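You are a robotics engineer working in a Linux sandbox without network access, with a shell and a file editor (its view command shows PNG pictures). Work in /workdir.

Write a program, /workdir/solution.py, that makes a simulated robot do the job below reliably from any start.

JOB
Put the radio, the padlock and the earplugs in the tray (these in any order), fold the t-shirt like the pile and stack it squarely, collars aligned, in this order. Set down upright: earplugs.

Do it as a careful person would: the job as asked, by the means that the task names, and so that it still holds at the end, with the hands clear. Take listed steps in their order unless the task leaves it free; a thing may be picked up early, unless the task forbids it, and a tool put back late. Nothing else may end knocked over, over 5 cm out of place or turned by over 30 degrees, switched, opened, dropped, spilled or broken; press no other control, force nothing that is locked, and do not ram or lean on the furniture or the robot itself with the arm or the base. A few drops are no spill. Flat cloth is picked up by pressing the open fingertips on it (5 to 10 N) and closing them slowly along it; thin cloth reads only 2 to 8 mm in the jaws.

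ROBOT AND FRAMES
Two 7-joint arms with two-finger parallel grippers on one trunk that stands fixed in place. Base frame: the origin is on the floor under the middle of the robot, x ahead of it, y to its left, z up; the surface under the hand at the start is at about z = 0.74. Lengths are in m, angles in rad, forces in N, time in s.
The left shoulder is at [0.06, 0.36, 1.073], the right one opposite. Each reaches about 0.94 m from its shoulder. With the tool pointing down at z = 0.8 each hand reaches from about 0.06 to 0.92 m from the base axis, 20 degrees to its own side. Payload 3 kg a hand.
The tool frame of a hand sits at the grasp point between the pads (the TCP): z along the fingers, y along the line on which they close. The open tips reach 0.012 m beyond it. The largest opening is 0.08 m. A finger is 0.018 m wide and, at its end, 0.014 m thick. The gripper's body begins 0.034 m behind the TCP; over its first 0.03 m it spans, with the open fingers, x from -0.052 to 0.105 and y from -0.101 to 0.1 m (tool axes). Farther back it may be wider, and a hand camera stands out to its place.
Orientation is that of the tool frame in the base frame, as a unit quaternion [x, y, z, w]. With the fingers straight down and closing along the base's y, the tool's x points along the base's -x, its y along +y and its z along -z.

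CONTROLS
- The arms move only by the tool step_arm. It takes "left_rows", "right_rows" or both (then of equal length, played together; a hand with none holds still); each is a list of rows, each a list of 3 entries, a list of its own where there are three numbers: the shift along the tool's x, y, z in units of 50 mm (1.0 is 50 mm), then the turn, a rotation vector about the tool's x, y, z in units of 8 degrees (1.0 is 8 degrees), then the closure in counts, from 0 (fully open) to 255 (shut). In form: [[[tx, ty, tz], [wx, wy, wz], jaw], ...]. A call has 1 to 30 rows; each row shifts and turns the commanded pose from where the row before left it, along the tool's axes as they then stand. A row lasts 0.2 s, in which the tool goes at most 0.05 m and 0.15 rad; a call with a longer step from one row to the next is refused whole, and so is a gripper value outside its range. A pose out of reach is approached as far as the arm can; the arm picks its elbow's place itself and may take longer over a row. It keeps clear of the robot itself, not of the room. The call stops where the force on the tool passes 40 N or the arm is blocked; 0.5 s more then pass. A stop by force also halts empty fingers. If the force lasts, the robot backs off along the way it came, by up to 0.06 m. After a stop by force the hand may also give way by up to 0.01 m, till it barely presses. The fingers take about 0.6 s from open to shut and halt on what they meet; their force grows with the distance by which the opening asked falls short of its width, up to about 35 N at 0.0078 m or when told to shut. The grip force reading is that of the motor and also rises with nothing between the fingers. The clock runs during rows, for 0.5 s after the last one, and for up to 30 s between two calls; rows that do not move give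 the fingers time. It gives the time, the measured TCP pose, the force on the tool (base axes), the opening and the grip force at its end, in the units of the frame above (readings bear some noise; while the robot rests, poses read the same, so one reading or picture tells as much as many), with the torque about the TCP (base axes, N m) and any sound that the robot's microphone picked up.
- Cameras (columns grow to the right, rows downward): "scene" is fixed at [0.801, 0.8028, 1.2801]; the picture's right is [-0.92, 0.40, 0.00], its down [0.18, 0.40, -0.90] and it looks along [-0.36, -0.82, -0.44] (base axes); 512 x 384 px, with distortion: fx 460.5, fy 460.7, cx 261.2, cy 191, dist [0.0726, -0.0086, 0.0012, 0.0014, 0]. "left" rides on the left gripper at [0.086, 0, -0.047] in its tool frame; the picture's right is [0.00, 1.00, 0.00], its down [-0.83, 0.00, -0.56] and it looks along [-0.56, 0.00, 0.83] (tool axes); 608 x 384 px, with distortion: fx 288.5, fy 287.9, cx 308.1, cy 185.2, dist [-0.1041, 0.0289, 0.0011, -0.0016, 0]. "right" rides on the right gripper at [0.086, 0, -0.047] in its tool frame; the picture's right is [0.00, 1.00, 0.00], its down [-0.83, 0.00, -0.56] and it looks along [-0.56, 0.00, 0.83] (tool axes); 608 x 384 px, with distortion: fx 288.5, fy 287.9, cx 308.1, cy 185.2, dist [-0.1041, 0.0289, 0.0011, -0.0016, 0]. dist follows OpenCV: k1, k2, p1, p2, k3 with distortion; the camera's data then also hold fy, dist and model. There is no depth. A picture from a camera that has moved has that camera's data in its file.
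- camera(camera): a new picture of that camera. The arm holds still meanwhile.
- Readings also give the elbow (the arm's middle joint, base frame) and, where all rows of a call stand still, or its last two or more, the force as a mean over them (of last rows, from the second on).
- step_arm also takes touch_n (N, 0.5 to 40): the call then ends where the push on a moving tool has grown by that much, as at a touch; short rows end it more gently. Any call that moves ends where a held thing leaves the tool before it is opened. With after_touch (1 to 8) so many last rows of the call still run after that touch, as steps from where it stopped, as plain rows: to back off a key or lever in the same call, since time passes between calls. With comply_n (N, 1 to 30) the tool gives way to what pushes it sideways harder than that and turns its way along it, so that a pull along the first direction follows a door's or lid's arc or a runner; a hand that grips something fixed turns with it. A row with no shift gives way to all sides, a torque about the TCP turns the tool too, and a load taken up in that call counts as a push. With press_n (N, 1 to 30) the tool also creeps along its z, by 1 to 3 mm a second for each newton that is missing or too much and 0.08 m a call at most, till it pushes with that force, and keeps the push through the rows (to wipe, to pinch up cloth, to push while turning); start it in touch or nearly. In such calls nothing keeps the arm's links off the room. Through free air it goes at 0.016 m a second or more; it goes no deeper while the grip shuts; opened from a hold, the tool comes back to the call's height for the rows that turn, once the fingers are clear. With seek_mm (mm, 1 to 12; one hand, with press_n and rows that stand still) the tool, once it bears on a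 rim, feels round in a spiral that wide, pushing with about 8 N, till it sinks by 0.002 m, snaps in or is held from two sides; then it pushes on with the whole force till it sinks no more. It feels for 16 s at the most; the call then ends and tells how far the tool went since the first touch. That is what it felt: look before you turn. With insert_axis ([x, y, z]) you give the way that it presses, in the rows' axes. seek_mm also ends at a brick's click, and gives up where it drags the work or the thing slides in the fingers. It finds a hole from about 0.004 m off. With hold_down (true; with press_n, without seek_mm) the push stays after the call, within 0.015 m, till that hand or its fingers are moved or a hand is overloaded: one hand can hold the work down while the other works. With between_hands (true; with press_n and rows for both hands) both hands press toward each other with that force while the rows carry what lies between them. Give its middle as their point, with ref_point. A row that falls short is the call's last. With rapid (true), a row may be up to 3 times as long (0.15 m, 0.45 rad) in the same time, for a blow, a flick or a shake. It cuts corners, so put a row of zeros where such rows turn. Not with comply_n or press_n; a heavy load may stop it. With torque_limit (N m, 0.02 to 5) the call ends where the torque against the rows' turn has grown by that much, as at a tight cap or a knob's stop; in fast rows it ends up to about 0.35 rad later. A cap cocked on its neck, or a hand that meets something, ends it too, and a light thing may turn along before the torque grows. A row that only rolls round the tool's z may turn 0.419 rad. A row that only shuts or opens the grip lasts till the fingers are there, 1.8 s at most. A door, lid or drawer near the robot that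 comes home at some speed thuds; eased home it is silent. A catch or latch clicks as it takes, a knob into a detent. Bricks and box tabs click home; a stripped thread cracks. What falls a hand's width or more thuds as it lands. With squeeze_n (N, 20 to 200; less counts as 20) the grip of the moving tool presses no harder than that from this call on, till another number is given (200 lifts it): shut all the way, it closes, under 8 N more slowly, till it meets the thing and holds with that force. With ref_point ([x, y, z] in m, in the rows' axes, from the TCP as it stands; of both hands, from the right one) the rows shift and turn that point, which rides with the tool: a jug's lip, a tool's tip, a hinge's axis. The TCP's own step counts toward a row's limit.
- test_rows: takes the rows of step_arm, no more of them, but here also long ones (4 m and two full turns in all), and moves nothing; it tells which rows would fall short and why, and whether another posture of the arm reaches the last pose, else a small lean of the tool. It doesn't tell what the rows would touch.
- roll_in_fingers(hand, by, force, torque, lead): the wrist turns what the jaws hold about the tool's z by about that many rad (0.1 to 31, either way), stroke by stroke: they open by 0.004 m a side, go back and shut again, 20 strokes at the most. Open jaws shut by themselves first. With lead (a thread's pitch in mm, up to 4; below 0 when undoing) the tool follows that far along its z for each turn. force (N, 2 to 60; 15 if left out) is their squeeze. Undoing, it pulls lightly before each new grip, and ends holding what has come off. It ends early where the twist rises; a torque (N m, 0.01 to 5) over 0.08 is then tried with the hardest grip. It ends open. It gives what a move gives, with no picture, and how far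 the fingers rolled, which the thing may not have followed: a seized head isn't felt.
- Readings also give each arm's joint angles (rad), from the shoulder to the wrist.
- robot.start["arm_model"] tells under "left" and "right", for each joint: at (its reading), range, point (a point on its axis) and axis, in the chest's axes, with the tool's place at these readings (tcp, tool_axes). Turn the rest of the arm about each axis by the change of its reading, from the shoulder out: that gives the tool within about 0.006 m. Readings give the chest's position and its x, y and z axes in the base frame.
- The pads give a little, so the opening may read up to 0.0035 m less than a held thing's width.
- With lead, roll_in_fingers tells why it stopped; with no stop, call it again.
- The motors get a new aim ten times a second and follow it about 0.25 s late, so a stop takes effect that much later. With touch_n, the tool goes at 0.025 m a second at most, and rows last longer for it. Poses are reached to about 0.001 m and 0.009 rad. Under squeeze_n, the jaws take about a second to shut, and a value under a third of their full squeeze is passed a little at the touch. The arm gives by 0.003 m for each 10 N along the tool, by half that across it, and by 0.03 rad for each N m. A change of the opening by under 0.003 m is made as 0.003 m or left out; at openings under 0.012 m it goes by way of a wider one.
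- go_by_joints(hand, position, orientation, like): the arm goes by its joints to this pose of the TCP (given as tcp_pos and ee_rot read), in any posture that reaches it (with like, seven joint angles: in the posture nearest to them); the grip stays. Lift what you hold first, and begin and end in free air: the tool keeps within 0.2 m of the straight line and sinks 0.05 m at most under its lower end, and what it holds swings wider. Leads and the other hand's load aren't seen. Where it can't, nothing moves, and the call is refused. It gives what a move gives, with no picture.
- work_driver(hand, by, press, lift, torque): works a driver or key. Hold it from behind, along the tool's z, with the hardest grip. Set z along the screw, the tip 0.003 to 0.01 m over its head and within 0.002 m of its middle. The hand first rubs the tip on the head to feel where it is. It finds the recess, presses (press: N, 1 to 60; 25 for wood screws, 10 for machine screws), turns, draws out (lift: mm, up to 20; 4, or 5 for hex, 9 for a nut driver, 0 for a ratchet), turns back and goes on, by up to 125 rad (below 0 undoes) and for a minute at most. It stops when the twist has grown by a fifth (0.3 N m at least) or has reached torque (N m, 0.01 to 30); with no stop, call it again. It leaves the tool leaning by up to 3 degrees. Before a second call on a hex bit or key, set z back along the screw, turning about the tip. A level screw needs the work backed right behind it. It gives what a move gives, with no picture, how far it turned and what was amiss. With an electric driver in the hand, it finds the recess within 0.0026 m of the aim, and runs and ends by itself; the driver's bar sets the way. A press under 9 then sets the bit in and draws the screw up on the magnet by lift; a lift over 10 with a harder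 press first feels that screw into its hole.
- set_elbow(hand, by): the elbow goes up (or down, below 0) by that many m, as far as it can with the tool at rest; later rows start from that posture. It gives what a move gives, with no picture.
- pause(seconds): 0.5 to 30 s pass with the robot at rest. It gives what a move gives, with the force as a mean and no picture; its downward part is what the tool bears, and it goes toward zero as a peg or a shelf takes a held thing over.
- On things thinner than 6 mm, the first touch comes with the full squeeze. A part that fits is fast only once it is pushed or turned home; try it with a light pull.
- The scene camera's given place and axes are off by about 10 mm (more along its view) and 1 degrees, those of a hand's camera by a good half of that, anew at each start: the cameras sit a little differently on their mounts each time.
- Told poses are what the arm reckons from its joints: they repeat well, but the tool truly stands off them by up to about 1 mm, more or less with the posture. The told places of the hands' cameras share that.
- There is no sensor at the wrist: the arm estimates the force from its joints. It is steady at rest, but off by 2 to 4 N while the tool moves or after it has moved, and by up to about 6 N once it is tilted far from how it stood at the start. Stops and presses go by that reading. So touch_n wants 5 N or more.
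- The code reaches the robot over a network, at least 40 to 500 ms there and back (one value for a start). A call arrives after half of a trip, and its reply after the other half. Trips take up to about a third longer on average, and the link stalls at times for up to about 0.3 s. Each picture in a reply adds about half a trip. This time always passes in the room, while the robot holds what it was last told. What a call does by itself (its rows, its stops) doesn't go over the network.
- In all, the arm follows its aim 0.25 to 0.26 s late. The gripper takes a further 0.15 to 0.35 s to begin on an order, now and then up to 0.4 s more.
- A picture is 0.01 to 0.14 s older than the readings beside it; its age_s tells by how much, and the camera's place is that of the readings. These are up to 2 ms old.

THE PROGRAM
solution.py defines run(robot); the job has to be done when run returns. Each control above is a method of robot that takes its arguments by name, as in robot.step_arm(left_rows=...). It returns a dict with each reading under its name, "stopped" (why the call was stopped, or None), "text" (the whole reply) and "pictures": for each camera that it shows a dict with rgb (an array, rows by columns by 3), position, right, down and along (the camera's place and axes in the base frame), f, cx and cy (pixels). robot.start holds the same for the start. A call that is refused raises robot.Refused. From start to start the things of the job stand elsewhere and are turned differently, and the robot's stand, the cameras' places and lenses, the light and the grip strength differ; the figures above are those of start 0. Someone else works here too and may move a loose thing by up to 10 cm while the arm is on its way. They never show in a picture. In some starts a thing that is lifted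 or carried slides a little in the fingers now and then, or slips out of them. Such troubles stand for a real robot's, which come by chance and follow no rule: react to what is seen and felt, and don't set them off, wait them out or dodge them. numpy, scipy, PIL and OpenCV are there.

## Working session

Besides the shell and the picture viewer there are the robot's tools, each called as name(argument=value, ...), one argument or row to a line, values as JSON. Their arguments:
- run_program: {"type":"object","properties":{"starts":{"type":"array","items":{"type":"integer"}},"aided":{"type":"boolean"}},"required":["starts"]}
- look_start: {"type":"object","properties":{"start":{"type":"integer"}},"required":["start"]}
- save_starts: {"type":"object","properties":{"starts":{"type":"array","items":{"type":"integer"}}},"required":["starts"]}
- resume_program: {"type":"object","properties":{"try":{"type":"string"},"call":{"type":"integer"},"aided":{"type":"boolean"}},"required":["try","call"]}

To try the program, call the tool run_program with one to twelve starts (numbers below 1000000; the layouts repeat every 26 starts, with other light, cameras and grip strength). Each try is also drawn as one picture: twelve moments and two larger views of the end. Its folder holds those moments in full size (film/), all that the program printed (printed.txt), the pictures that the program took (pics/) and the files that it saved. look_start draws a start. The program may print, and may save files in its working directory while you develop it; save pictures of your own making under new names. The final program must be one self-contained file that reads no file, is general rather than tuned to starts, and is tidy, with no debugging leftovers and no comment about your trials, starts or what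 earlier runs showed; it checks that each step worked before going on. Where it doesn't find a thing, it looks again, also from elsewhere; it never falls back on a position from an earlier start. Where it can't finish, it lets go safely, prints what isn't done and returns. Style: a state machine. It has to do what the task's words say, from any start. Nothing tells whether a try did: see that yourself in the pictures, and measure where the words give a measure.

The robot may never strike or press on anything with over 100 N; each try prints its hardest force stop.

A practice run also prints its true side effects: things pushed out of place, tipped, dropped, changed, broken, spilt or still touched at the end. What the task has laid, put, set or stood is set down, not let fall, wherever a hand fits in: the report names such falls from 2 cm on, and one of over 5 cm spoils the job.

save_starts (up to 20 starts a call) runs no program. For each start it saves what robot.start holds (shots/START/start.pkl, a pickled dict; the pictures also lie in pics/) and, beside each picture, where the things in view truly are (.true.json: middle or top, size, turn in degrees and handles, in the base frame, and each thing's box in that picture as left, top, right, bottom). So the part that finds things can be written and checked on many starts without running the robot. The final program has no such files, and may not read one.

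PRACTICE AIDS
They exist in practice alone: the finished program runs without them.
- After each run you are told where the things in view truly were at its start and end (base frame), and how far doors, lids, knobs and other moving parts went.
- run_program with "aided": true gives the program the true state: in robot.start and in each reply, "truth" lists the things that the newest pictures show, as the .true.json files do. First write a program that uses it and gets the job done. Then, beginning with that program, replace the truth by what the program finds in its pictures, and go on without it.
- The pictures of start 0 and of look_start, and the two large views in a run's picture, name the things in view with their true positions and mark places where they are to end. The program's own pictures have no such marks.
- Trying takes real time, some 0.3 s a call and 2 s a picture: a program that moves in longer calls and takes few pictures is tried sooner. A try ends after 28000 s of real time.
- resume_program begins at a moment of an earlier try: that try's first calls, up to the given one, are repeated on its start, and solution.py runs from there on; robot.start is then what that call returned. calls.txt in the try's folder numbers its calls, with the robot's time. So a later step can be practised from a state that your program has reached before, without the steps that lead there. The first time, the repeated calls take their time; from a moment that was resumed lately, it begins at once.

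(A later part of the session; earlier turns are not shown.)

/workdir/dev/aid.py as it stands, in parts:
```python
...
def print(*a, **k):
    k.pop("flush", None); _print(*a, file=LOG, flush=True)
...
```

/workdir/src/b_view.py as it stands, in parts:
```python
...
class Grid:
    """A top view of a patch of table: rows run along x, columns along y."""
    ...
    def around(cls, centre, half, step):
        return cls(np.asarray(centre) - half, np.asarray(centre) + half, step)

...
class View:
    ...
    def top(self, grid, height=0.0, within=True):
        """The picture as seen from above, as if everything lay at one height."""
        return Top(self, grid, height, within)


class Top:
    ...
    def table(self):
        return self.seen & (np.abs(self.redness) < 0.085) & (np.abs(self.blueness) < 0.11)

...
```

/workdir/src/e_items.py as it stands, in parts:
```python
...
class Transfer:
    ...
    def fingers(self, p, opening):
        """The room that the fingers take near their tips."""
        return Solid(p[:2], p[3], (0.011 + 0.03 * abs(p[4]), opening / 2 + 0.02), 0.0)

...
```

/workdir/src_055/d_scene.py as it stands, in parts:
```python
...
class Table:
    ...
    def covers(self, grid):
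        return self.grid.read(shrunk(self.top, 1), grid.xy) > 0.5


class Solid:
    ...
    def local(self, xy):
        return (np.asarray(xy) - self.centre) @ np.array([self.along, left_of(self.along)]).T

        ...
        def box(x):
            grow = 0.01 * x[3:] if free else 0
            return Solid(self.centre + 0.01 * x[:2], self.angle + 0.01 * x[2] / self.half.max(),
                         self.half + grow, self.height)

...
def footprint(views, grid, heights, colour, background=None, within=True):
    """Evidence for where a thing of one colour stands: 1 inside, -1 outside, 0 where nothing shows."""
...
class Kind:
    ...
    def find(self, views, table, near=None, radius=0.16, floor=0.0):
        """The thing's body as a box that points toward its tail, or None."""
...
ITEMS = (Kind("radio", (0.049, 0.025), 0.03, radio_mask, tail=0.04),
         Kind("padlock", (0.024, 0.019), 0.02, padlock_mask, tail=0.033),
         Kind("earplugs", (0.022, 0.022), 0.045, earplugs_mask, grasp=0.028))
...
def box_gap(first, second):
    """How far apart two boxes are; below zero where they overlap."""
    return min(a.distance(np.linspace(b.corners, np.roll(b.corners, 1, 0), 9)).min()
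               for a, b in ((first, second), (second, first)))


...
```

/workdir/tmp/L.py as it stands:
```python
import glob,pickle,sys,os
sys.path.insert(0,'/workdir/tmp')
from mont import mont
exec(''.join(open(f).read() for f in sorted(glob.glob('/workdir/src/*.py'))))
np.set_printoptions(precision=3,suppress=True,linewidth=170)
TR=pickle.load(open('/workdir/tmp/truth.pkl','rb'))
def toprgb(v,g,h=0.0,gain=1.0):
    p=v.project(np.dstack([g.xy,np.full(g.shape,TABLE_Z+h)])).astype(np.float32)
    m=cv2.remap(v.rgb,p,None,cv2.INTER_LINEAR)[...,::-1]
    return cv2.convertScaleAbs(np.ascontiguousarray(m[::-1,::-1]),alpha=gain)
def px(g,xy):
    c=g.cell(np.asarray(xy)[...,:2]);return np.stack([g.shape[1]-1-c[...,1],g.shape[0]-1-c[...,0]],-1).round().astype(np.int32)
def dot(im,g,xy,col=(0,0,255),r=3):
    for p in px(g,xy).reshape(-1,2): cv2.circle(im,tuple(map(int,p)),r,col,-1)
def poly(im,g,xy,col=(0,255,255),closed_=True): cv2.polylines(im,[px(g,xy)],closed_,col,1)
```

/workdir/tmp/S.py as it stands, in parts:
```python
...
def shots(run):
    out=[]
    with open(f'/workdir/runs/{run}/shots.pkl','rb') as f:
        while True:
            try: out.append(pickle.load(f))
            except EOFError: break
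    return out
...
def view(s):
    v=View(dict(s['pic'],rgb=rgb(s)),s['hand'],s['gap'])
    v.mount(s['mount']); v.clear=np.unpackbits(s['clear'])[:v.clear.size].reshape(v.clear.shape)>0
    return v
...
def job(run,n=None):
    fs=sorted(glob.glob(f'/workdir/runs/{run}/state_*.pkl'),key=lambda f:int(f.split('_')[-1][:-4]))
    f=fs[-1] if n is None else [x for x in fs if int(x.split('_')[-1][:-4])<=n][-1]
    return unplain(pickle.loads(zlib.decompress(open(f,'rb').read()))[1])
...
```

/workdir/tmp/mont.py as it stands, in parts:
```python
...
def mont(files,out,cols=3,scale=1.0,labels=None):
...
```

run_program(
  starts=[89,92,93,121,97,98,100,101,102,103,82,84],
  aided=true,
)

```text
start 89: the program ran to its end; ended at 548 s after 251 calls; force stops 2, the hardest at 40 N; side effects: none; picture: runs/056_start89/film.png
truly, at the start (base frame, m): radio middle [0.449, -0.315, 0.755], turned 145.0 degrees; shirt tray top [0.69, -0.35, 0.744], turned -90.0 degrees; padlock middle [0.592, -0.073, 0.75], turned 120.0 degrees; earplugs middle [0.505, 0.356, 0.762], turned 114.0 degrees; blue t-shirt middle [0.714, 0.084, 0.77], its own corners (two of the hem, then the upper outer ends) [[0.633, 0.083, 0.742], [0.71, 0.053, 0.744], [0.724, -0.002, 0.741], [0.637, 0.155, 0.741]], the middle of its top edge [0.816, 0.086, 0.749], 18% lying open; tray middle [0.69, -0.35, 0.76], turned -90.0 degrees; folded blue t-shirt middle [0.756, 0.39, 0.771], turned -83.0 degrees; folded blue t-shirt middle [0.769, 0.4, 0.75], turned -86.0 degrees
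truly, at the end (base frame, m): radio middle [0.731, -0.36, 0.759], turned 180.0 degrees; shirt tray top [0.69, -0.35, 0.744], turned -90.0 degrees; padlock middle [0.641, -0.385, 0.754], turned 90.0 degrees; earplugs middle [0.645, -0.334, 0.766], turned -21.0 degrees; blue t-shirt middle [0.761, 0.418, 0.793], its own corners (two of the hem, then the upper outer ends) [[0.874, 0.48, 0.789], [0.887, 0.375, 0.793], [0.801, 0.389, 0.786], [0.747, 0.467, 0.792]], the middle of its top edge [0.874, 0.435, 0.79], 28% lying open; folded blue t-shirt middle [0.766, 0.406, 0.771], turned -85.0 degrees; folded blue t-shirt middle [0.771, 0.407, 0.75], turned -86.0 degrees; tray middle [0.69, -0.35, 0.76], turned -90.0 degrees
fold_side: the cloth left the fingers
Done.

start 92: the program ran to its end; ended at 512 s after 356 calls; force stops 5, the hardest at 46 N; side effects: none; picture: runs/056_start92/film.png
truly, at the start (base frame, m): radio middle [0.491, -0.381, 0.755], turned 120.0 degrees; shirt tray top [0.69, -0.35, 0.744], turned -90.0 degrees; padlock middle [0.533, -0.142, 0.75], turned 52.0 degrees; earplugs middle [0.508, 0.223, 0.762], turned 171.0 degrees; blue t-shirt middle [0.686, 0.159, 0.77], its own corners (two of the hem, then the upper outer ends) [[0.608, 0.175, 0.742], [0.676, 0.129, 0.744], [0.678, 0.072, 0.741], [0.627, 0.245, 0.741]], the middle of its top edge [0.786, 0.139, 0.749], 18% lying open; tray middle [0.69, -0.35, 0.76], turned -90.0 degrees
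truly, at the end (base frame, m): radio middle [0.709, -0.377, 0.759], turned 91.0 degrees; shirt tray top [0.69, -0.35, 0.744], turned -90.0 degrees; padlock middle [0.735, -0.304, 0.754], turned -179.0 degrees; earplugs middle [0.655, -0.29, 0.766], turned 35.0 degrees; blue t-shirt middle [0.603, 0.0, 0.749], its own corners (two of the hem, then the upper outer ends) [[0.378, -0.034, 0.753], [0.402, 0.019, 0.757], [0.622, 0.033, 0.785], [0.663, -0.021, 0.759]], the middle of its top edge [0.785, 0.005, 0.749], 45% lying open
truly, parts that move: brown mailer right inner wall turns from 90 (shut) to 0 (open) degrees: -0 at the start, -0 to -0 on the way, -0 at the end; brown mailer right wall top turns from 90 (shut) to 0 (open) degrees: -0 at the start, -0 to -0 on the way, -0 at the end; brown mailer right front ear turns from 90 (shut) to 0 (open) degrees: -0 at the start, -0 to -0 on the way, -0 at the end
fold_half: the cloth left the fingers
fold_half: the cloth did not arrive (stopped in row 24 (left hand): the force on the tool passed its limit at 46 N (the readings are from after the stop) (hand on the other arm); the commanded pose is now the measured one)
read_shirt: the arm did not get there (stopped in row 2 (right hand): the force on the tool passed its limit at 40 N (the readings are from after the stop); the commanded pose is now the measured one)
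fold_half: the cloth did not arrive (stopped in row 12 (right hand): the force on the tool passed its limit at 40 N (the readings are from after the stop) (hand on the other arm); the commanded pose is now the measured one)
fold_half: the cloth did not arrive (stopped in row 20 (right hand): the force on the tool passed its limit at 40 N (the readings are from after the stop); the commanded pose is now the measured one)
Not done: the t-shirt not folded and stacked

start 93: the program ran to its end; ended at 418 s after 233 calls; force stops 0; side effects: none; picture: runs/056_start93/film.png
truly, at the start (base frame, m): radio middle [0.596, -0.127, 0.755], turned 64.0 degrees; shirt tray top [0.619, -0.356, 0.744], turned -160.0 degrees; padlock middle [0.528, 0.115, 0.75], turned -110.0 degrees; earplugs middle [0.512, 0.26, 0.762], turned -104.0 degrees; blue t-shirt middle [0.753, 0.137, 0.77], its own corners (two of the hem, then the upper outer ends) [[0.683, 0.176, 0.742], [0.735, 0.112, 0.744], [0.72, 0.057, 0.741], [0.722, 0.237, 0.741]], the middle of its top edge [0.843, 0.088, 0.749], 18% lying open; tray middle [0.619, -0.356, 0.76], turned -160.0 degrees
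truly, at the end (base frame, m): radio middle [0.643, -0.39, 0.759], turned 110.0 degrees; shirt tray top [0.619, -0.356, 0.744], turned -160.0 degrees; padlock middle [0.64, -0.301, 0.754], turned -70.0 degrees; earplugs middle [0.552, -0.334, 0.766], turned -129.0 degrees; blue t-shirt middle [0.775, 0.49, 0.794], its own corners (two of the hem, then the upper outer ends) [[0.873, 0.522, 0.8], [0.867, 0.474, 0.789], [0.799, 0.454, 0.798], [0.786, 0.517, 0.802]], the middle of its top edge [0.887, 0.505, 0.792], 28% lying open; folded blue t-shirt middle [0.788, 0.483, 0.771], turned -80.0 degrees; folded blue t-shirt middle [0.793, 0.487, 0.75], turned -81.0 degrees; tray middle [0.619, -0.356, 0.76], turned -160.0 degrees; licence key case middle [0.67, 0.707, 0.748], turned 3.0 degrees
truly, parts that move: brown mailer right inner wall turns from 90 (shut) to 0 (open) degrees: -0 at the start, -0 to -0 on the way, -0 at the end; brown mailer right wall top turns from 90 (shut) to 0 (open) degrees: -0 at the start, -0 to -0 on the way, -0 at the end; brown mailer right outer wall turns from 90 (shut) to 0 (open) degrees: -0 at the start, -0 to -0 on the way, -0 at the end; brown mailer right back ear turns from 90 (shut) to 0 (open) degrees: 0 at the start, 0 to 0 on the way, 0 at the end; brown mailer right front ear turns from 90 (shut) to 0 (open) degrees: -0 at the start, -0 to -0 on the way, -0 at the end; brown mailer right lid wing turns from 90 (shut) to 0 (open) degrees: 0 at the start, 0 to 0 on the way, 0 at the end
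Done.

start 121: the program ran to its end; ended at 420 s after 229 calls; force stops 0; side effects: none; picture: runs/056_start121/film.png
truly, at the start (base frame, m): radio middle [0.431, -0.154, 0.755], turned -79.0 degrees; shirt tray top [0.54, -0.4, 0.744], turned -90.0 degrees; padlock middle [0.358, -0.267, 0.75], turned 28.0 degrees; earplugs middle [0.323, 0.425, 0.762], turned 114.0 degrees; blue t-shirt middle [0.528, 0.002, 0.77], its own corners (two of the hem, then the upper outer ends) [[0.451, 0.023, 0.742], [0.517, -0.027, 0.744], [0.515, -0.084, 0.741], [0.474, 0.092, 0.741]], the middle of its top edge [0.627, -0.024, 0.749], 18% lying open; tray middle [0.54, -0.4, 0.76], turned -90.0 degrees; folded blue t-shirt middle [0.539, 0.471, 0.771], turned -88.0 degrees; folded blue t-shirt middle [0.548, 0.476, 0.75], turned -90.0 degrees
truly, at the end (base frame, m): radio middle [0.559, -0.429, 0.759], turned -90.0 degrees; shirt tray top [0.54, -0.4, 0.744], turned -90.0 degrees; padlock middle [0.585, -0.356, 0.754], turned -180.0 degrees; earplugs middle [0.506, -0.34, 0.766], turned -21.0 degrees; blue t-shirt middle [0.526, 0.486, 0.795], its own corners (two of the hem, then the upper outer ends) [[0.633, 0.547, 0.788], [0.598, 0.484, 0.803], [0.559, 0.461, 0.797], [0.552, 0.524, 0.798]], the middle of its top edge [0.64, 0.51, 0.783], 29% lying open; folded blue t-shirt middle [0.538, 0.474, 0.771], turned -84.0 degrees; tray middle [0.54, -0.4, 0.76], turned -90.0 degrees; folded blue t-shirt middle [0.544, 0.475, 0.75], turned -86.0 degrees; licence key case middle [0.47, 0.657, 0.748], turned 3.0 degrees
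truly, parts that move: brown mailer right inner wall turns from 90 (shut) to 0 (open) degrees: -0 at the start, -0 to -0 on the way, -0 at the end; brown mailer right wall top turns from 90 (shut) to 0 (open) degrees: -0 at the start, -0 to -0 on the way, -0 at the end; brown mailer right outer wall turns from 90 (shut) to 0 (open) degrees: -0 at the start, -0 to -0 on the way, -0 at the end; brown mailer right front ear turns from 90 (shut) to 0 (open) degrees: -0 at the start, -0 to -0 on the way, -0 at the end
place_item: the radio did not arrive
Done.

start 97: the program ran to its end; ended at 588 s after 296 calls; force stops 0; side effects: none; picture: runs/056_start97/film.png
truly, at the start (base frame, m): radio middle [0.583, -0.29, 0.755], turned 11.0 degrees; shirt tray top [0.79, -0.35, 0.744], turned -90.0 degrees; padlock middle [0.719, -0.164, 0.75], turned -28.0 degrees; earplugs middle [0.602, 0.357, 0.762], turned 65.0 degrees; blue t-shirt middle [0.759, 0.129, 0.77], its own corners (two of the hem, then the upper outer ends) [[0.689, 0.168, 0.742], [0.742, 0.104, 0.744], [0.727, 0.049, 0.741], [0.727, 0.229, 0.741]], the middle of its top edge [0.85, 0.082, 0.749], 18% lying open; tray middle [0.79, -0.35, 0.76], turned -90.0 degrees
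truly, at the end (base frame, m): radio middle [0.829, -0.357, 0.759], turned 0.0 degrees; shirt tray top [0.79, -0.35, 0.744], turned -90.0 degrees; padlock middle [0.744, -0.383, 0.754], turned -90.0 degrees; earplugs middle [0.744, -0.333, 0.766], turned -70.0 degrees; blue t-shirt middle [0.845, 0.537, 0.793], its own corners (two of the hem, then the upper outer ends) [[0.95, 0.617, 0.796], [0.952, 0.527, 0.8], [0.888, 0.526, 0.786], [0.82, 0.586, 0.799]], the middle of its top edge [0.958, 0.567, 0.788], 28% lying open; folded blue t-shirt middle [0.852, 0.539, 0.771], turned -74.0 degrees; folded blue t-shirt middle [0.855, 0.537, 0.75], turned -74.0 degrees; bus coupler middle [0.605, 0.707, 0.748], turned -2.0 degrees; licence key case middle [0.72, 0.707, 0.748], turned 3.0 degrees
truly, parts that move: brown mailer right inner wall turns from 90 (shut) to 0 (open) degrees: -0 at the start, -0 to -0 on the way, -0 at the end; brown mailer right wall top turns from 90 (shut) to 0 (open) degrees: -0 at the start, -0 to -0 on the way, -0 at the end; brown mailer right lid wing turns from 90 (shut) to 0 (open) degrees: 0 at the start, 0 to 0 on the way, 0 at the end; brown mailer right back ear turns from 90 (shut) to 0 (open) degrees: 0 at the start, 0 to 0 on the way, 0 at the end; brown mailer right outer wall turns from 90 (shut) to 0 (open) degrees: -0 at the start, -0 to -0 on the way, -0 at the end; brown mailer right front ear turns from 90 (shut) to 0 (open) degrees: -0 at the start, -0 to -0 on the way, -0 at the end
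Done.

start 98: the program ran to its end; ended at 454 s after 216 calls; force stops 0; side effects: none; picture: runs/056_start98/film.png
truly, at the start (base frame, m): radio middle [0.488, -0.524, 0.755], turned -125.0 degrees; shirt tray top [0.69, -0.45, 0.744], turned -90.0 degrees; padlock middle [0.461, -0.162, 0.75], turned 41.0 degrees; earplugs middle [0.456, 0.154, 0.762], turned 17.0 degrees; blue t-shirt middle [0.647, -0.019, 0.77], its own corners (two of the hem, then the upper outer ends) [[0.568, -0.033, 0.742], [0.649, -0.05, 0.744], [0.672, -0.102, 0.741], [0.56, 0.039, 0.741]], the middle of its top edge [0.748, 0.0, 0.749], 18% lying open; tray middle [0.69, -0.45, 0.76], turned -90.0 degrees; folded blue t-shirt middle [0.637, 0.308, 0.771], turned -94.0 degrees; folded blue t-shirt middle [0.646, 0.308, 0.75], turned -96.0 degrees
truly, at the end (base frame, m): radio middle [0.71, -0.477, 0.759], turned -90.0 degrees; shirt tray top [0.69, -0.45, 0.744], turned -90.0 degrees; padlock middle [0.736, -0.406, 0.754], turned -179.0 degrees; earplugs middle [0.65, -0.394, 0.766], turned 61.0 degrees; blue t-shirt middle [0.638, 0.324, 0.795], its own corners (two of the hem, then the upper outer ends) [[0.73, 0.382, 0.789], [0.729, 0.284, 0.792], [0.671, 0.288, 0.798], [0.646, 0.398, 0.796]], the middle of its top edge [0.762, 0.313, 0.782], 29% lying open; folded blue t-shirt middle [0.642, 0.316, 0.771], turned -91.0 degrees; folded blue t-shirt middle [0.644, 0.313, 0.75], turned -93.0 degrees; tray middle [0.69, -0.45, 0.76], turned -90.0 degrees
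Done.

start 100: the program ran to its end; ended at 404 s after 210 calls; force stops 1, the hardest at 40 N; side effects: none; picture: runs/056_start100/film.png
truly, at the start (base frame, m): radio middle [0.422, -0.382, 0.755], turned -107.0 degrees; shirt tray top [0.64, -0.35, 0.744], turned -90.0 degrees; padlock middle [0.47, -0.137, 0.75], turned 53.0 degrees; earplugs middle [0.512, 0.279, 0.762], turned -117.0 degrees; blue t-shirt middle [0.688, 0.041, 0.77], its own corners (two of the hem, then the upper outer ends) [[0.607, 0.046, 0.742], [0.682, 0.011, 0.744], [0.692, -0.045, 0.741], [0.616, 0.118, 0.741]], the middle of its top edge [0.79, 0.036, 0.749], 18% lying open; tray middle [0.64, -0.35, 0.76], turned -90.0 degrees
truly, at the end (base frame, m): radio middle [0.659, -0.379, 0.759], turned -90.0 degrees; shirt tray top [0.64, -0.35, 0.744], turned -90.0 degrees; padlock middle [0.686, -0.308, 0.754], turned -180.0 degrees; earplugs middle [0.607, -0.296, 0.766], turned -72.0 degrees; blue t-shirt middle [0.692, 0.531, 0.793], its own corners (two of the hem, then the upper outer ends) [[0.812, 0.564, 0.791], [0.791, 0.452, 0.789], [0.711, 0.474, 0.789], [0.7, 0.564, 0.792]], the middle of its top edge [0.81, 0.52, 0.788], 29% lying open; folded blue t-shirt middle [0.702, 0.524, 0.771], turned -93.0 degrees; folded blue t-shirt middle [0.702, 0.518, 0.75], turned -95.0 degrees; tray middle [0.64, -0.35, 0.76], turned -90.0 degrees; licence key case middle [0.57, 0.707, 0.748], turned 3.0 degrees
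truly, parts that move: brown mailer right inner wall turns from 90 (shut) to 0 (open) degrees: -0 at the start, -0 to -0 on the way, -0 at the end; brown mailer right wall top turns from 90 (shut) to 0 (open) degrees: -0 at the start, -0 to -0 on the way, -0 at the end; brown mailer right front ear turns from 90 (shut) to 0 (open) degrees: -0 at the start, -0 to -0 on the way, -0 at the end; brown mailer right outer wall turns from 90 (shut) to 0 (open) degrees: -0 at the start, -0 to -0 on the way, -0 at the end
Done.

start 101: the program ran to its end; ended at 362 s after 162 calls; force stops 0; side effects: none; picture: runs/056_start101/film.png
truly, at the start (base frame, m): radio middle [0.529, -0.473, 0.755], turned 171.0 degrees; shirt tray top [0.69, -0.5, 0.744], turned -90.0 degrees; padlock middle [0.513, -0.255, 0.75], turned -119.0 degrees; earplugs middle [0.503, -0.081, 0.762], turned -6.0 degrees; blue t-shirt middle [0.723, -0.01, 0.77], its own corners (two of the hem, then the upper outer ends) [[0.647, 0.014, 0.742], [0.711, -0.038, 0.744], [0.707, -0.095, 0.741], [0.672, 0.082, 0.741]], the middle of its top edge [0.821, -0.039, 0.749], 18% lying open; tray middle [0.69, -0.5, 0.76], turned -90.0 degrees
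truly, at the end (base frame, m): radio middle [0.529, -0.473, 0.755], turned 171.0 degrees; shirt tray top [0.692, -0.5, 0.744], turned -90.0 degrees; padlock middle [0.513, -0.255, 0.75], turned -119.0 degrees; earplugs middle [0.503, -0.081, 0.762], turned -6.0 degrees; blue t-shirt middle [0.723, -0.01, 0.77], its own corners (two of the hem, then the upper outer ends) [[0.647, 0.014, 0.742], [0.711, -0.038, 0.744], [0.707, -0.095, 0.741], [0.672, 0.082, 0.741]], the middle of its top edge [0.821, -0.039, 0.749], 18% lying open; tray middle [0.692, -0.5, 0.76], turned -90.0 degrees; bus coupler middle [0.505, 0.557, 0.748], turned -2.0 degrees; folded blue t-shirt middle [0.603, 0.336, 0.771], turned -61.0 degrees
pick_item: the fingers met something beside the radio
Not done: the radio not in the tray, the padlock not in the tray, the earplugs not in the tray, the t-shirt not folded and stacked

start 102: the program ran to its end; ended at 438 s after 229 calls; force stops 0; side effects: none; picture: runs/056_start102/film.png
truly, at the start (base frame, m): radio middle [0.596, -0.226, 0.755], turned 128.0 degrees; shirt tray top [0.69, -0.45, 0.744], turned -90.0 degrees; padlock middle [0.495, -0.341, 0.75], turned -108.0 degrees; earplugs middle [0.444, 0.352, 0.762], turned 117.0 degrees; blue t-shirt middle [0.737, 0.002, 0.77], its own corners (two of the hem, then the upper outer ends) [[0.657, -0.01, 0.742], [0.738, -0.029, 0.744], [0.76, -0.081, 0.741], [0.651, 0.062, 0.741]], the middle of its top edge [0.838, 0.019, 0.749], 18% lying open; tray middle [0.69, -0.45, 0.76], turned -90.0 degrees
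truly, at the end (base frame, m): radio middle [0.73, -0.46, 0.759], turned -180.0 degrees; shirt tray top [0.69, -0.45, 0.744], turned -90.0 degrees; padlock middle [0.644, -0.485, 0.754], turned -90.0 degrees; earplugs middle [0.645, -0.428, 0.766], turned -17.0 degrees; blue t-shirt middle [0.697, 0.42, 0.794], its own corners (two of the hem, then the upper outer ends) [[0.822, 0.437, 0.796], [0.779, 0.353, 0.791], [0.698, 0.392, 0.789], [0.708, 0.461, 0.798]], the middle of its top edge [0.815, 0.415, 0.795], 29% lying open; folded blue t-shirt middle [0.708, 0.41, 0.771], turned -98.0 degrees; folded blue t-shirt middle [0.708, 0.401, 0.75], turned -99.0 degrees; tray middle [0.69, -0.45, 0.76], turned -90.0 degrees; licence key case middle [0.62, 0.607, 0.748], turned 3.0 degrees
truly, parts that move: brown mailer right inner wall turns from 90 (shut) to 0 (open) degrees: -0 at the start, -0 to -0 on the way, -0 at the end; brown mailer right wall top turns from 90 (shut) to 0 (open) degrees: -0 at the start, -0 to -0 on the way, -0 at the end
Done.

start 103: the program ran to its end; ended at 350 s after 174 calls; force stops 0; side effects: none; picture: runs/056_start103/film.png
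truly, at the start (base frame, m): radio middle [0.39, -0.657, 0.755], turned 128.0 degrees; shirt tray top [0.59, -0.55, 0.744], turned -90.0 degrees; padlock middle [0.405, -0.271, 0.75], turned -4.0 degrees; earplugs middle [0.382, 0.122, 0.762], turned 103.0 degrees; blue t-shirt middle [0.569, -0.146, 0.77], its own corners (two of the hem, then the upper outer ends) [[0.488, -0.14, 0.742], [0.562, -0.177, 0.744], [0.572, -0.233, 0.741], [0.499, -0.068, 0.741]], the middle of its top edge [0.67, -0.153, 0.749], 18% lying open; tray middle [0.59, -0.55, 0.76], turned -90.0 degrees
truly, at the end (base frame, m): radio middle [0.39, -0.657, 0.755], turned 128.0 degrees; padlock middle [0.638, -0.582, 0.754], turned -90.0 degrees; earplugs middle [0.624, -0.497, 0.766], turned -34.0 degrees; blue t-shirt middle [0.526, 0.314, 0.795], its own corners (two of the hem, then the upper outer ends) [[0.627, 0.406, 0.791], [0.629, 0.28, 0.793], [0.563, 0.273, 0.789], [0.499, 0.347, 0.792]], the middle of its top edge [0.642, 0.354, 0.784], 30% lying open; folded blue t-shirt middle [0.542, 0.312, 0.771], turned -77.0 degrees; folded blue t-shirt middle [0.552, 0.325, 0.75], turned -80.0 degrees; tray middle [0.59, -0.55, 0.76], turned -90.0 degrees; licence key case middle [0.52, 0.507, 0.748], turned 3.0 degrees; bus coupler middle [0.405, 0.507, 0.748], turned -2.0 degrees
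truly, parts that move: brown mailer right inner wall turns from 90 (shut) to 0 (open) degrees: -0 at the start, -0 to -0 on the way, -0 at the end; brown mailer right wall top turns from 90 (shut) to 0 (open) degrees: -0 at the start, -0 to -0 on the way, -0 at the end; brown mailer right outer wall turns from 90 (shut) to 0 (open) degrees: -0 at the start, -0 to -0 on the way, -0 at the end
Not done: the radio not in the tray

start 82: the program ran to its end; ended at 557 s after 252 calls; force stops 1, the hardest at 40 N; side effects: none; picture: runs/056_start82/film.png
truly, at the start (base frame, m): radio middle [0.594, -0.074, 0.755], turned -19.0 degrees; shirt tray top [0.74, -0.4, 0.744], turned -90.0 degrees; padlock middle [0.661, -0.209, 0.75], turned -31.0 degrees; earplugs middle [0.738, 0.217, 0.762], turned -121.0 degrees; blue t-shirt middle [0.722, 0.06, 0.77], its own corners (two of the hem, then the upper outer ends) [[0.647, 0.089, 0.742], [0.708, 0.033, 0.744], [0.701, -0.023, 0.741], [0.677, 0.155, 0.741]], the middle of its top edge [0.818, 0.025, 0.749], 18% lying open; folded blue t-shirt middle [0.753, 0.441, 0.771], turned -64.0 degrees; folded blue t-shirt middle [0.76, 0.45, 0.75], turned -67.0 degrees
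truly, at the end (base frame, m): radio middle [0.778, -0.411, 0.759], turned 0.0 degrees; shirt tray top [0.74, -0.4, 0.744], turned -90.0 degrees; padlock middle [0.691, -0.434, 0.754], turned -90.0 degrees; earplugs middle [0.693, -0.382, 0.766], turned 102.0 degrees; blue t-shirt middle [0.758, 0.441, 0.794], its own corners (two of the hem, then the upper outer ends) [[0.847, 0.495, 0.79], [0.851, 0.408, 0.79], [0.802, 0.411, 0.795], [0.763, 0.484, 0.786]], the middle of its top edge [0.881, 0.463, 0.783], 30% lying open; folded blue t-shirt middle [0.764, 0.437, 0.771], turned -79.0 degrees; folded blue t-shirt middle [0.767, 0.437, 0.75], turned -80.0 degrees; licence key case middle [0.67, 0.657, 0.748], turned 3.0 degrees
truly, parts that move: brown mailer right inner wall turns from 90 (shut) to 0 (open) degrees: -0 at the start, -0 to -0 on the way, -0 at the end; brown mailer right lid wing turns from 90 (shut) to 0 (open) degrees: 0 at the start, 0 to 0 on the way, 0 at the end; brown mailer right back ear turns from 90 (shut) to 0 (open) degrees: 0 at the start, 0 to 0 on the way, 0 at the end; brown mailer right wall top turns from 90 (shut) to 0 (open) degrees: -0 at the start, -0 to -0 on the way, -0 at the end; brown mailer right outer wall turns from 90 (shut) to 0 (open) degrees: -0 at the start, -0 to -0 on the way, -0 at the end; brown mailer right front ear turns from 90 (shut) to 0 (open) degrees: -0 at the start, -0 to -0 on the way, -0 at the end
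pick_item: the fingers met something beside the earplugs
Done.

start 84: the program ran to its end; ended at 461 s after 253 calls; force stops 2, the hardest at 40 N; side effects: none; picture: runs/056_start84/film.png
truly, at the start (base frame, m): radio middle [0.5, -0.138, 0.755], turned -142.0 degrees; shirt tray top [0.69, -0.35, 0.744], turned -90.0 degrees; padlock middle [0.534, 0.016, 0.75], turned -123.0 degrees; earplugs middle [0.525, 0.23, 0.762], turned -81.0 degrees; blue t-shirt middle [0.649, 0.078, 0.77], its own corners (two of the hem, then the upper outer ends) [[0.57, 0.091, 0.742], [0.641, 0.049, 0.744], [0.646, -0.008, 0.741], [0.585, 0.161, 0.741]], the middle of its top edge [0.75, 0.063, 0.749], 18% lying open; folded blue t-shirt middle [0.78, 0.406, 0.771], turned -65.0 degrees; tray middle [0.69, -0.35, 0.76], turned -90.0 degrees; folded blue t-shirt middle [0.788, 0.414, 0.75], turned -67.0 degrees
truly, at the end (base frame, m): radio middle [0.726, -0.361, 0.759], turned 180.0 degrees; shirt tray top [0.69, -0.35, 0.744], turned -90.0 degrees; padlock middle [0.643, -0.382, 0.754], turned -89.0 degrees; earplugs middle [0.647, -0.334, 0.766], turned -80.0 degrees; blue t-shirt middle [0.791, 0.414, 0.792], its own corners (two of the hem, then the upper outer ends) [[0.892, 0.497, 0.791], [0.93, 0.322, 0.763], [0.837, 0.347, 0.798], [0.775, 0.481, 0.804]], the middle of its top edge [0.895, 0.463, 0.788], 29% lying open; folded blue t-shirt middle [0.795, 0.421, 0.771], turned -70.0 degrees; folded blue t-shirt middle [0.797, 0.418, 0.75], turned -70.0 degrees; tray middle [0.69, -0.35, 0.76], turned -90.0 degrees
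truly, parts that move: brown mailer right inner wall turns from 90 (shut) to 0 (open) degrees: -0 at the start, -0 to -0 on the way, -0 at the end; brown mailer right wall top turns from 90 (shut) to 0 (open) degrees: -0 at the start, -0 to -0 on the way, -0 at the end; brown mailer right front ear turns from 90 (shut) to 0 (open) degrees: -0 at the start, -0 to -0 on the way, -0 at the end
Done.
```

```bash
cd /workdir; export PYTHONPATH=$PYTHONPATH:tmp; grep -E "^STATE|TROUBLE" runs/056_start101/log.txt | awk '{printf "%s %s; ", $2, $4}'; echo; sed -n 14,45p runs/056_start101/log.txt; grep -E "^STATE|TROUBLE" runs/056_start103/log.txt | head -20; python3 tmp/S.py tmp/a.png 3 0.8 056_start101:9,10,11,12,13,14
```

```text
survey #0; choose_item #14; pick_item #14; pick_item fingers; check_item #20; choose_item #21; pick_item #21; choose_item #25; pick_item #25; choose_item #29; pick_item #29; choose_item #33; pick_item #33; choose_item #37; pick_item #37; choose_item #41; pick_item #41; choose_item #45; pick_item #45; choose_item #49; pick_item #49; choose_item #53; pick_item #53; choose_item #57; pick_item #57; choose_item #61; pick_item #61; choose_item #65; pick_item #65; choose_item #69; pick_item #69; choose_item #73; pick_item #73; choose_item #77; pick_item #77; choose_item #81; pick_item #81; choose_item #85; pick_item #85; choose_item #89; pick_item #89; choose_item #93; pick_item #93; choose_item #97; pick_item #97; choose_item #101; pick_item #101; choose_item #105; pick_item #105; choose_item #109; pick_item #109; choose_item #113; pick_item #113; choose_item #117; pick_item #117; choose_item #121; pick_item #121; choose_item #125; pick_item #125; choose_item #129; pick_item #129; choose_item #133; pick_item #133; choose_item #137; pick_item #137; choose_item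 #141; pick_item #141; choose_item #145; pick_item #145; choose_item #149; pick_item #149; choose_item #153; pick_item #153; choose_item #157; pick_item #157; choose_item #161; pick_item #161; 
  #11 [21.5|36] go_b n= {'hand': 'right'} l:[0.42 0.44 1.16] g80.1 F[ 1. -1. -0.] r:[ 0.54  -0.2    1.141] g80.1 F[0. 0. 1.] 
  #12 look right shot 7
  #13 [26.0|43] go_b n= {'hand': 'right'} l:[0.42 0.44 1.16] g80.1 F[-0. -0.  1.] r:[ 0.5  -0.2   1.16] g80.1 F[1. 2. 0.] 
  #14 look right shot 8
STATE choose_item after #14 cpu 10.8
STATE pick_item after #14 cpu 10.9
  #15 [38.5|77] go_b n= {'hand': 'right'} l:[0.42 0.44 1.16] g80.1 F[0. 0. 0.] r:[ 0.536 -0.457  0.92 ] g80.1 F[ 1.  1. -0.] 
  #16 [40.4|80] step n=2  r:[ 0.535 -0.457  0.86 ] g72.0 F[1. 0. 1.] 
  #17 look right shot 9
  #18 [42.8|85] step n=3  r:[ 0.535 -0.457  0.792] g72.0 F[0. 0. 1.] 
  #19 [44.9|88] step n=4 {'touch_n': 8} r:[ 0.536 -0.457  0.775] g72.0 F[-0.  1.  0.] stopped in row 3 (right hand): the force on the tool changed by as muc
TROUBLE pick_item the fingers met something beside the radio line 1554
  #20 [47.0|92] step n=5  r:[ 0.534 -0.457  0.891] g72.0 F[ 0.  1. -2.] 
STATE check_item after #20 cpu 11.1
  #21 look right shot 10
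STATE choose_item after #21 cpu 11.3
STATE pick_item after #21 cpu 11.4
  #22 [49.2|96] step n=1  r:[ 0.534 -0.457  0.91 ] g72.0 F[ 0. -1. -1.] 
  #23 [54.5|103] go_b n= {'hand': 'right'} l:[0.42 0.44 1.16] g80.1 F[ 0. -1.  1.] r:[ 0.539 -0.455  0.92 ] g72.0 F[-0.  0. -0.] 
  #24 [55.8|106] step n=2  r:[ 0.539 -0.456  0.86 ] g72.0 F[ 0. -0.  0.] 
  #25 look right shot 11
STATE choose_item after #25 cpu 11.6
STATE pick_item after #25 cpu 11.8
  #26 [58.1|110] step n=2  r:[ 0.539 -0.455  0.909] g72.0 F[ 0. -0. -2.] 
  #27 [63.2|117] go_b n= {'hand': 'right'} l:[0.42 0.44 1.16] g80.1 F[ 1. -1.  0.] r:[ 0.535 -0.454  0.92 ] g72.0 F[ 0. -0. -1.] 
  #28 [64.6|119] step n=2  r:[ 0.535 -0.454  0.86 ] g72.0 F[0. 0. 1.] 
  #29 look right shot 12
STATE choose_item after #29 cpu 11.9
STATE pick_item after #29 cpu 12.2
  #30 [67.2|124] step n=2  r:[ 0.534 -0.454  0.91 ] g72.0 F[-1. -0. -2.] 
  #31 [72.3|131] go_b n= {'hand': 'right'} l:[0.42 0.44 1.16] g80.1 F[-1.  1. -1.] r:[ 0.538 -0.456  0.92 ] g72.0 F[0. 1. 0.] 
  #32 [73.8|134] step n=2  r:[ 0.537 -0.457  0.861] g72.0 F[1. 1. 0.] 
STATE survey after #0 cpu 0.7
STATE choose_item after #14 cpu 10.9
STATE pick_item after #14 cpu 11.6
STATE choose_item after #17 cpu 11.7
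STATE pick_item after #17 cpu 13.9
STATE place_item after #24 cpu 14.0
STATE check_item after #30 cpu 14.1
STATE choose_item after #31 cpu 14.2
STATE pick_item after #31 cpu 16.6
STATE place_item after #37 cpu 16.7
STATE check_item after #42 cpu 16.8
STATE choose_item after #43 cpu 16.9
STATE pick_item after #43 cpu 19.6
STATE place_item after #52 cpu 19.8
STATE check_item after #58 cpu 19.9
STATE choose_item after #59 cpu 20.0
STATE read_shirt after #59 cpu 21.8
STATE tow_tip after #64 cpu 22.2
STATE take_second after #71 cpu 22.8
STATE open_out after #76 cpu 23.3
```

View /workdir/tmp/a.png

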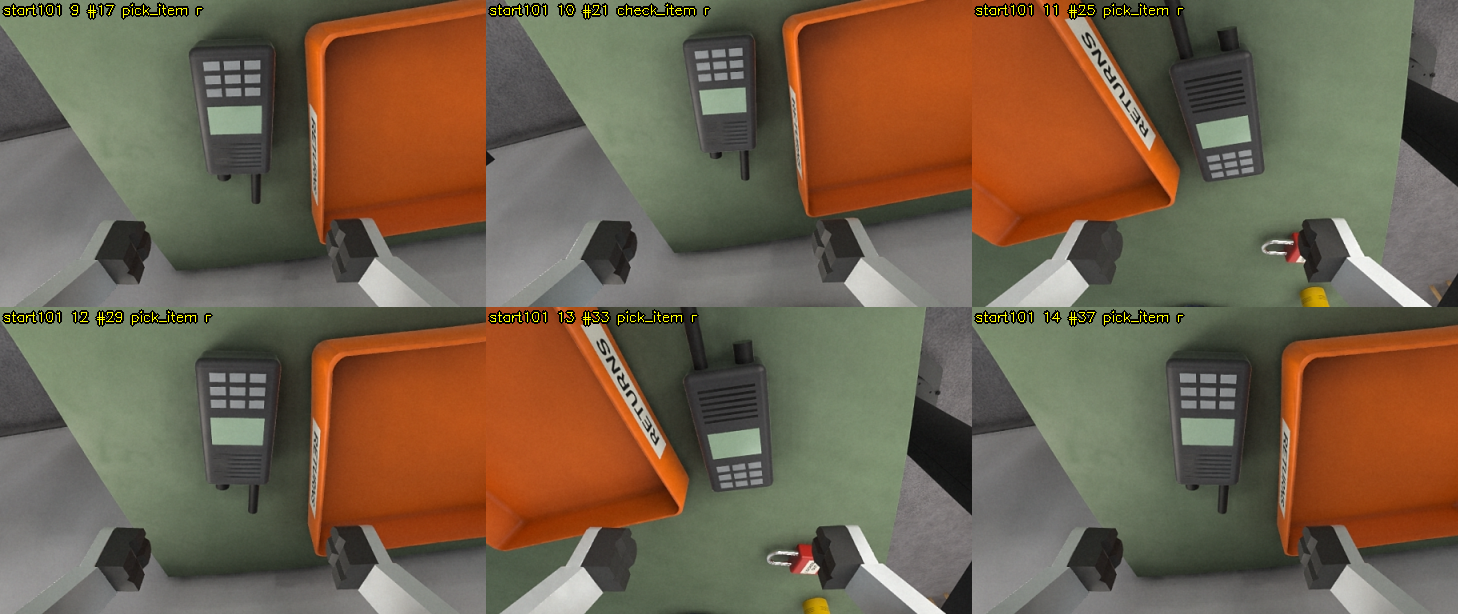

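```bash
cd /workdir; export PYTHONPATH=$PYTHONPATH:tmp; cat > tmp/r1.py <<'E'
from S import *
run=sys.argv[1];S=shots(run);j=job(run,14);k=ITEMS[0]
print('survey',j.items['radio'].centre,j.items['radio'].angle%(2*np.pi),'tray',j.tray.centre,j.tray.half,j.tray.angle)
ims=[]
for i in map(int,sys.argv[2].split(',')):
    v=view(S[i]);near=j.items['radio'].centre
    g=Grid.around(near,0.12,0.001)
    ev=footprint([v],g,(0.006,0.0255),k.colour,within=j.table.covers(g))
    b=k.find([v],j.table,near);print(i,S[i]['state'],b and (b.centre,b.angle%(2*np.pi)),[(t['centre'],t['yaw']) for n,t in S[i]['truth'].items() if 'radio' in n])
    t=v.top(g,0.0255,j.table.covers(g))
    im=toprgb(v,g,0.03,1.5);m=np.ascontiguousarray(np.dstack([(ev>0)*255,k.colour(t)*255,t.table*120]).astype(np.uint8)[::-1,::-1])
    if b: poly(im,g,b.corners);poly(m,g,b.corners,(0,0,255))
    poly(im,g,j.tray.corners)
    ims+=[im,m]
mont(ims,'tmp/a.png',6,1.0)
E
python3 tmp/r1.py 056_start101 9,10,11,12,13,14; python3 - <<'E'
from S import *
for n in (14,21,25,29,33):
    j=job('056_start101',n);w=j.way
    if w: print(n,j.items['radio'].centre,round(j.items['radio'].angle%(2*np.pi),2),w.grasp,w.box.local(w.grasp[:2]),box_gap(w.fingers(w.grasp,w.opening),j.tray))
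E
```

```text
survey [ 0.536 -0.457] 4.525997693031629 tray [ 0.69  -0.499] [0.11 0.1 ] -0.006782202527864292
9 pick_item (array([ 0.535, -0.457]), np.float64(4.48567533288951)) [([0.529, -0.473, 0.755], 171.0)]
10 check_item (array([ 0.538, -0.457]), np.float64(4.409650189261703)) [([0.529, -0.473, 0.755], 171.0)]
11 pick_item (array([ 0.535, -0.454]), np.float64(4.57836934670276)) [([0.529, -0.473, 0.755], 171.0)]
12 pick_item (array([ 0.537, -0.457]), np.float64(4.404657993355787)) [([0.529, -0.473, 0.755], 171.0)]
13 pick_item (array([ 0.535, -0.453]), np.float64(4.5798375497462)) [([0.529, -0.473, 0.755], 171.0)]
14 pick_item (array([ 0.537, -0.457]), np.float64(4.391003194910252)) [([0.529, -0.473, 0.755], 171.0)]
14 [ 0.536 -0.457] 4.53 [ 0.536 -0.457  0.756 -1.757  0.     0.   ] [0. 0.] -0.01299376505602337
21 [ 0.539 -0.455] 4.36 [ 0.539 -0.455  0.756  1.22   0.     0.   ] [0. 0.] -0.01570389914286427
25 [ 0.535 -0.454] 4.57 [ 0.535 -0.454  0.756 -1.708  0.     0.   ] [0. 0.] -0.012283646338489801
29 [ 0.538 -0.457] 4.41 [ 0.538 -0.457  0.756  1.267  0.     0.   ] [0. 0.] -0.014507581228582603
33 [ 0.535 -0.453] 4.58 [ 0.535 -0.453  0.756 -1.7    0.     0.   ] [0. 0.] -0.012502121863676344
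```

View /workdir/tmp/a.png

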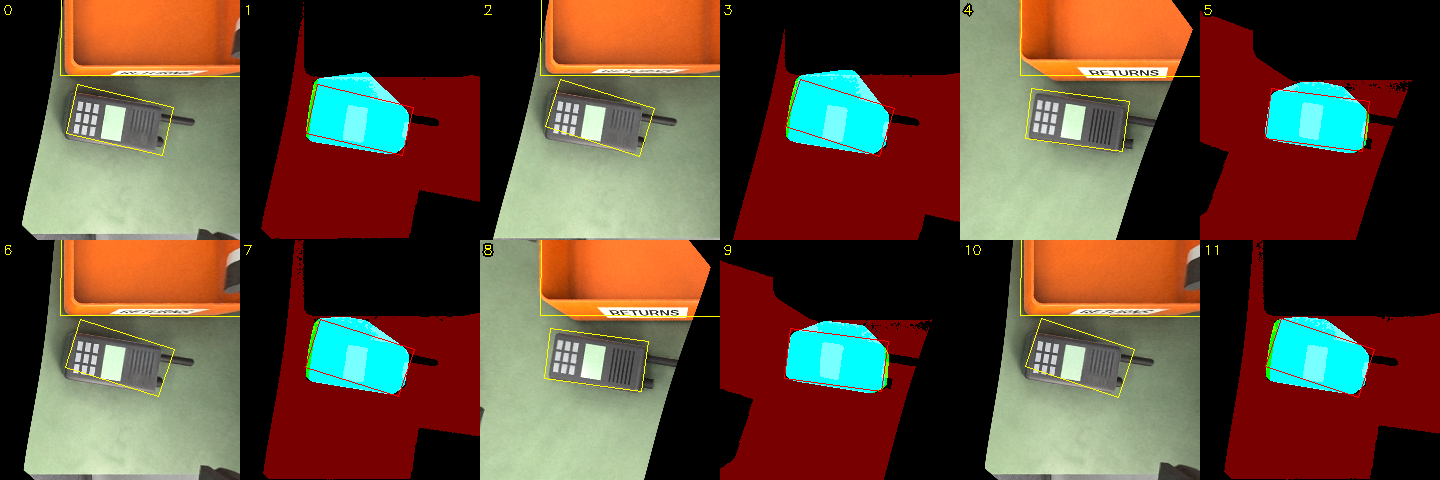

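```bash
cd /workdir; export PYTHONPATH=$PYTHONPATH:tmp; sed -n 18,25p runs/056_start103/log.txt; python3 tmp/r1.py 056_start103 9; python3 - <<'E'
from S import *
S=shots('056_start101');j=job('056_start101',14);print({k:v for k,v in S[9]['truth'].items() if 'tray' in k or 'radio' in k})
ims=[]
for run,i in (('056_start101',9),('056_start101',11),('056_start103',9)):
    S=shots(run);j=job(run,14)
    v=view(S[i]);g=Grid.around(j.items['radio'].centre,0.1,0.0006);t=v.top(g,0.0255)
    ims.append(toprgb(v,g,0.0255,1.5))
    for f,lo,hi in ((t.redness,-0.1,0.5),(t.blueness,-0.1,0.3),(t.light,-1.2,0.8)):
        ims.append(cv2.applyColorMap(np.uint8(np.clip((f-lo)/(hi-lo),0,1)*255),cv2.COLORMAP_JET)[::-1,::-1].copy())
mont(ims,'tmp/b.png',4,1.0)
E
```

```text
STATE choose_item after #14 cpu 10.9
STATE pick_item after #14 cpu 11.6
  #15 [36.3|92] go_b n= {'hand': 'right'} l:[0.42 0.44 1.16] g79.9 F[-0. -1. -1.] r:[ 0.429 -0.537  0.92 ] g79.9 F[1. 1. 3.] 
  #16 [37.4|95] step n=2  r:[ 0.428 -0.584  0.861] g72.0 F[ 2. -0.  4.] 
  #17 look right shot 9
STATE choose_item after #17 cpu 11.7
STATE pick_item after #17 cpu 13.9
  #18 [41.1|104] step n=2  r:[ 0.428 -0.584  0.91 ] g72.0 F[-0.  0.  3.] 
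survey [ 0.403 -0.644] 3.821484531640432 tray [ 0.59  -0.546] [0.108 0.1  ] 3.142872329454165
9 pick_item (array([ 0.407, -0.645]), np.float64(0.6651585670834601)) [([0.39, -0.657, 0.755], 128.0)]
{'radio': {'name': 'radio', 'centre': [0.529, -0.473, 0.755], 'size': [0.05, 0.138, 0.03], 'yaw': 171.0, 'tilt': 0, 'foot_top_z': [0.74, 0.77]}, 'shirt tray': {'name': 'shirt tray', 'top': [0.69, -0.5, 0.744], 'size': [0.184, 0.204], 'yaw': -90.0}, 'tray': {'name': 'tray', 'centre': [0.69, -0.5, 0.76], 'size': [0.19, 0.21, 0.04], 'yaw': -90.0, 'tilt': 0, 'foot_top_z': [0.74, 0.78]}}
```

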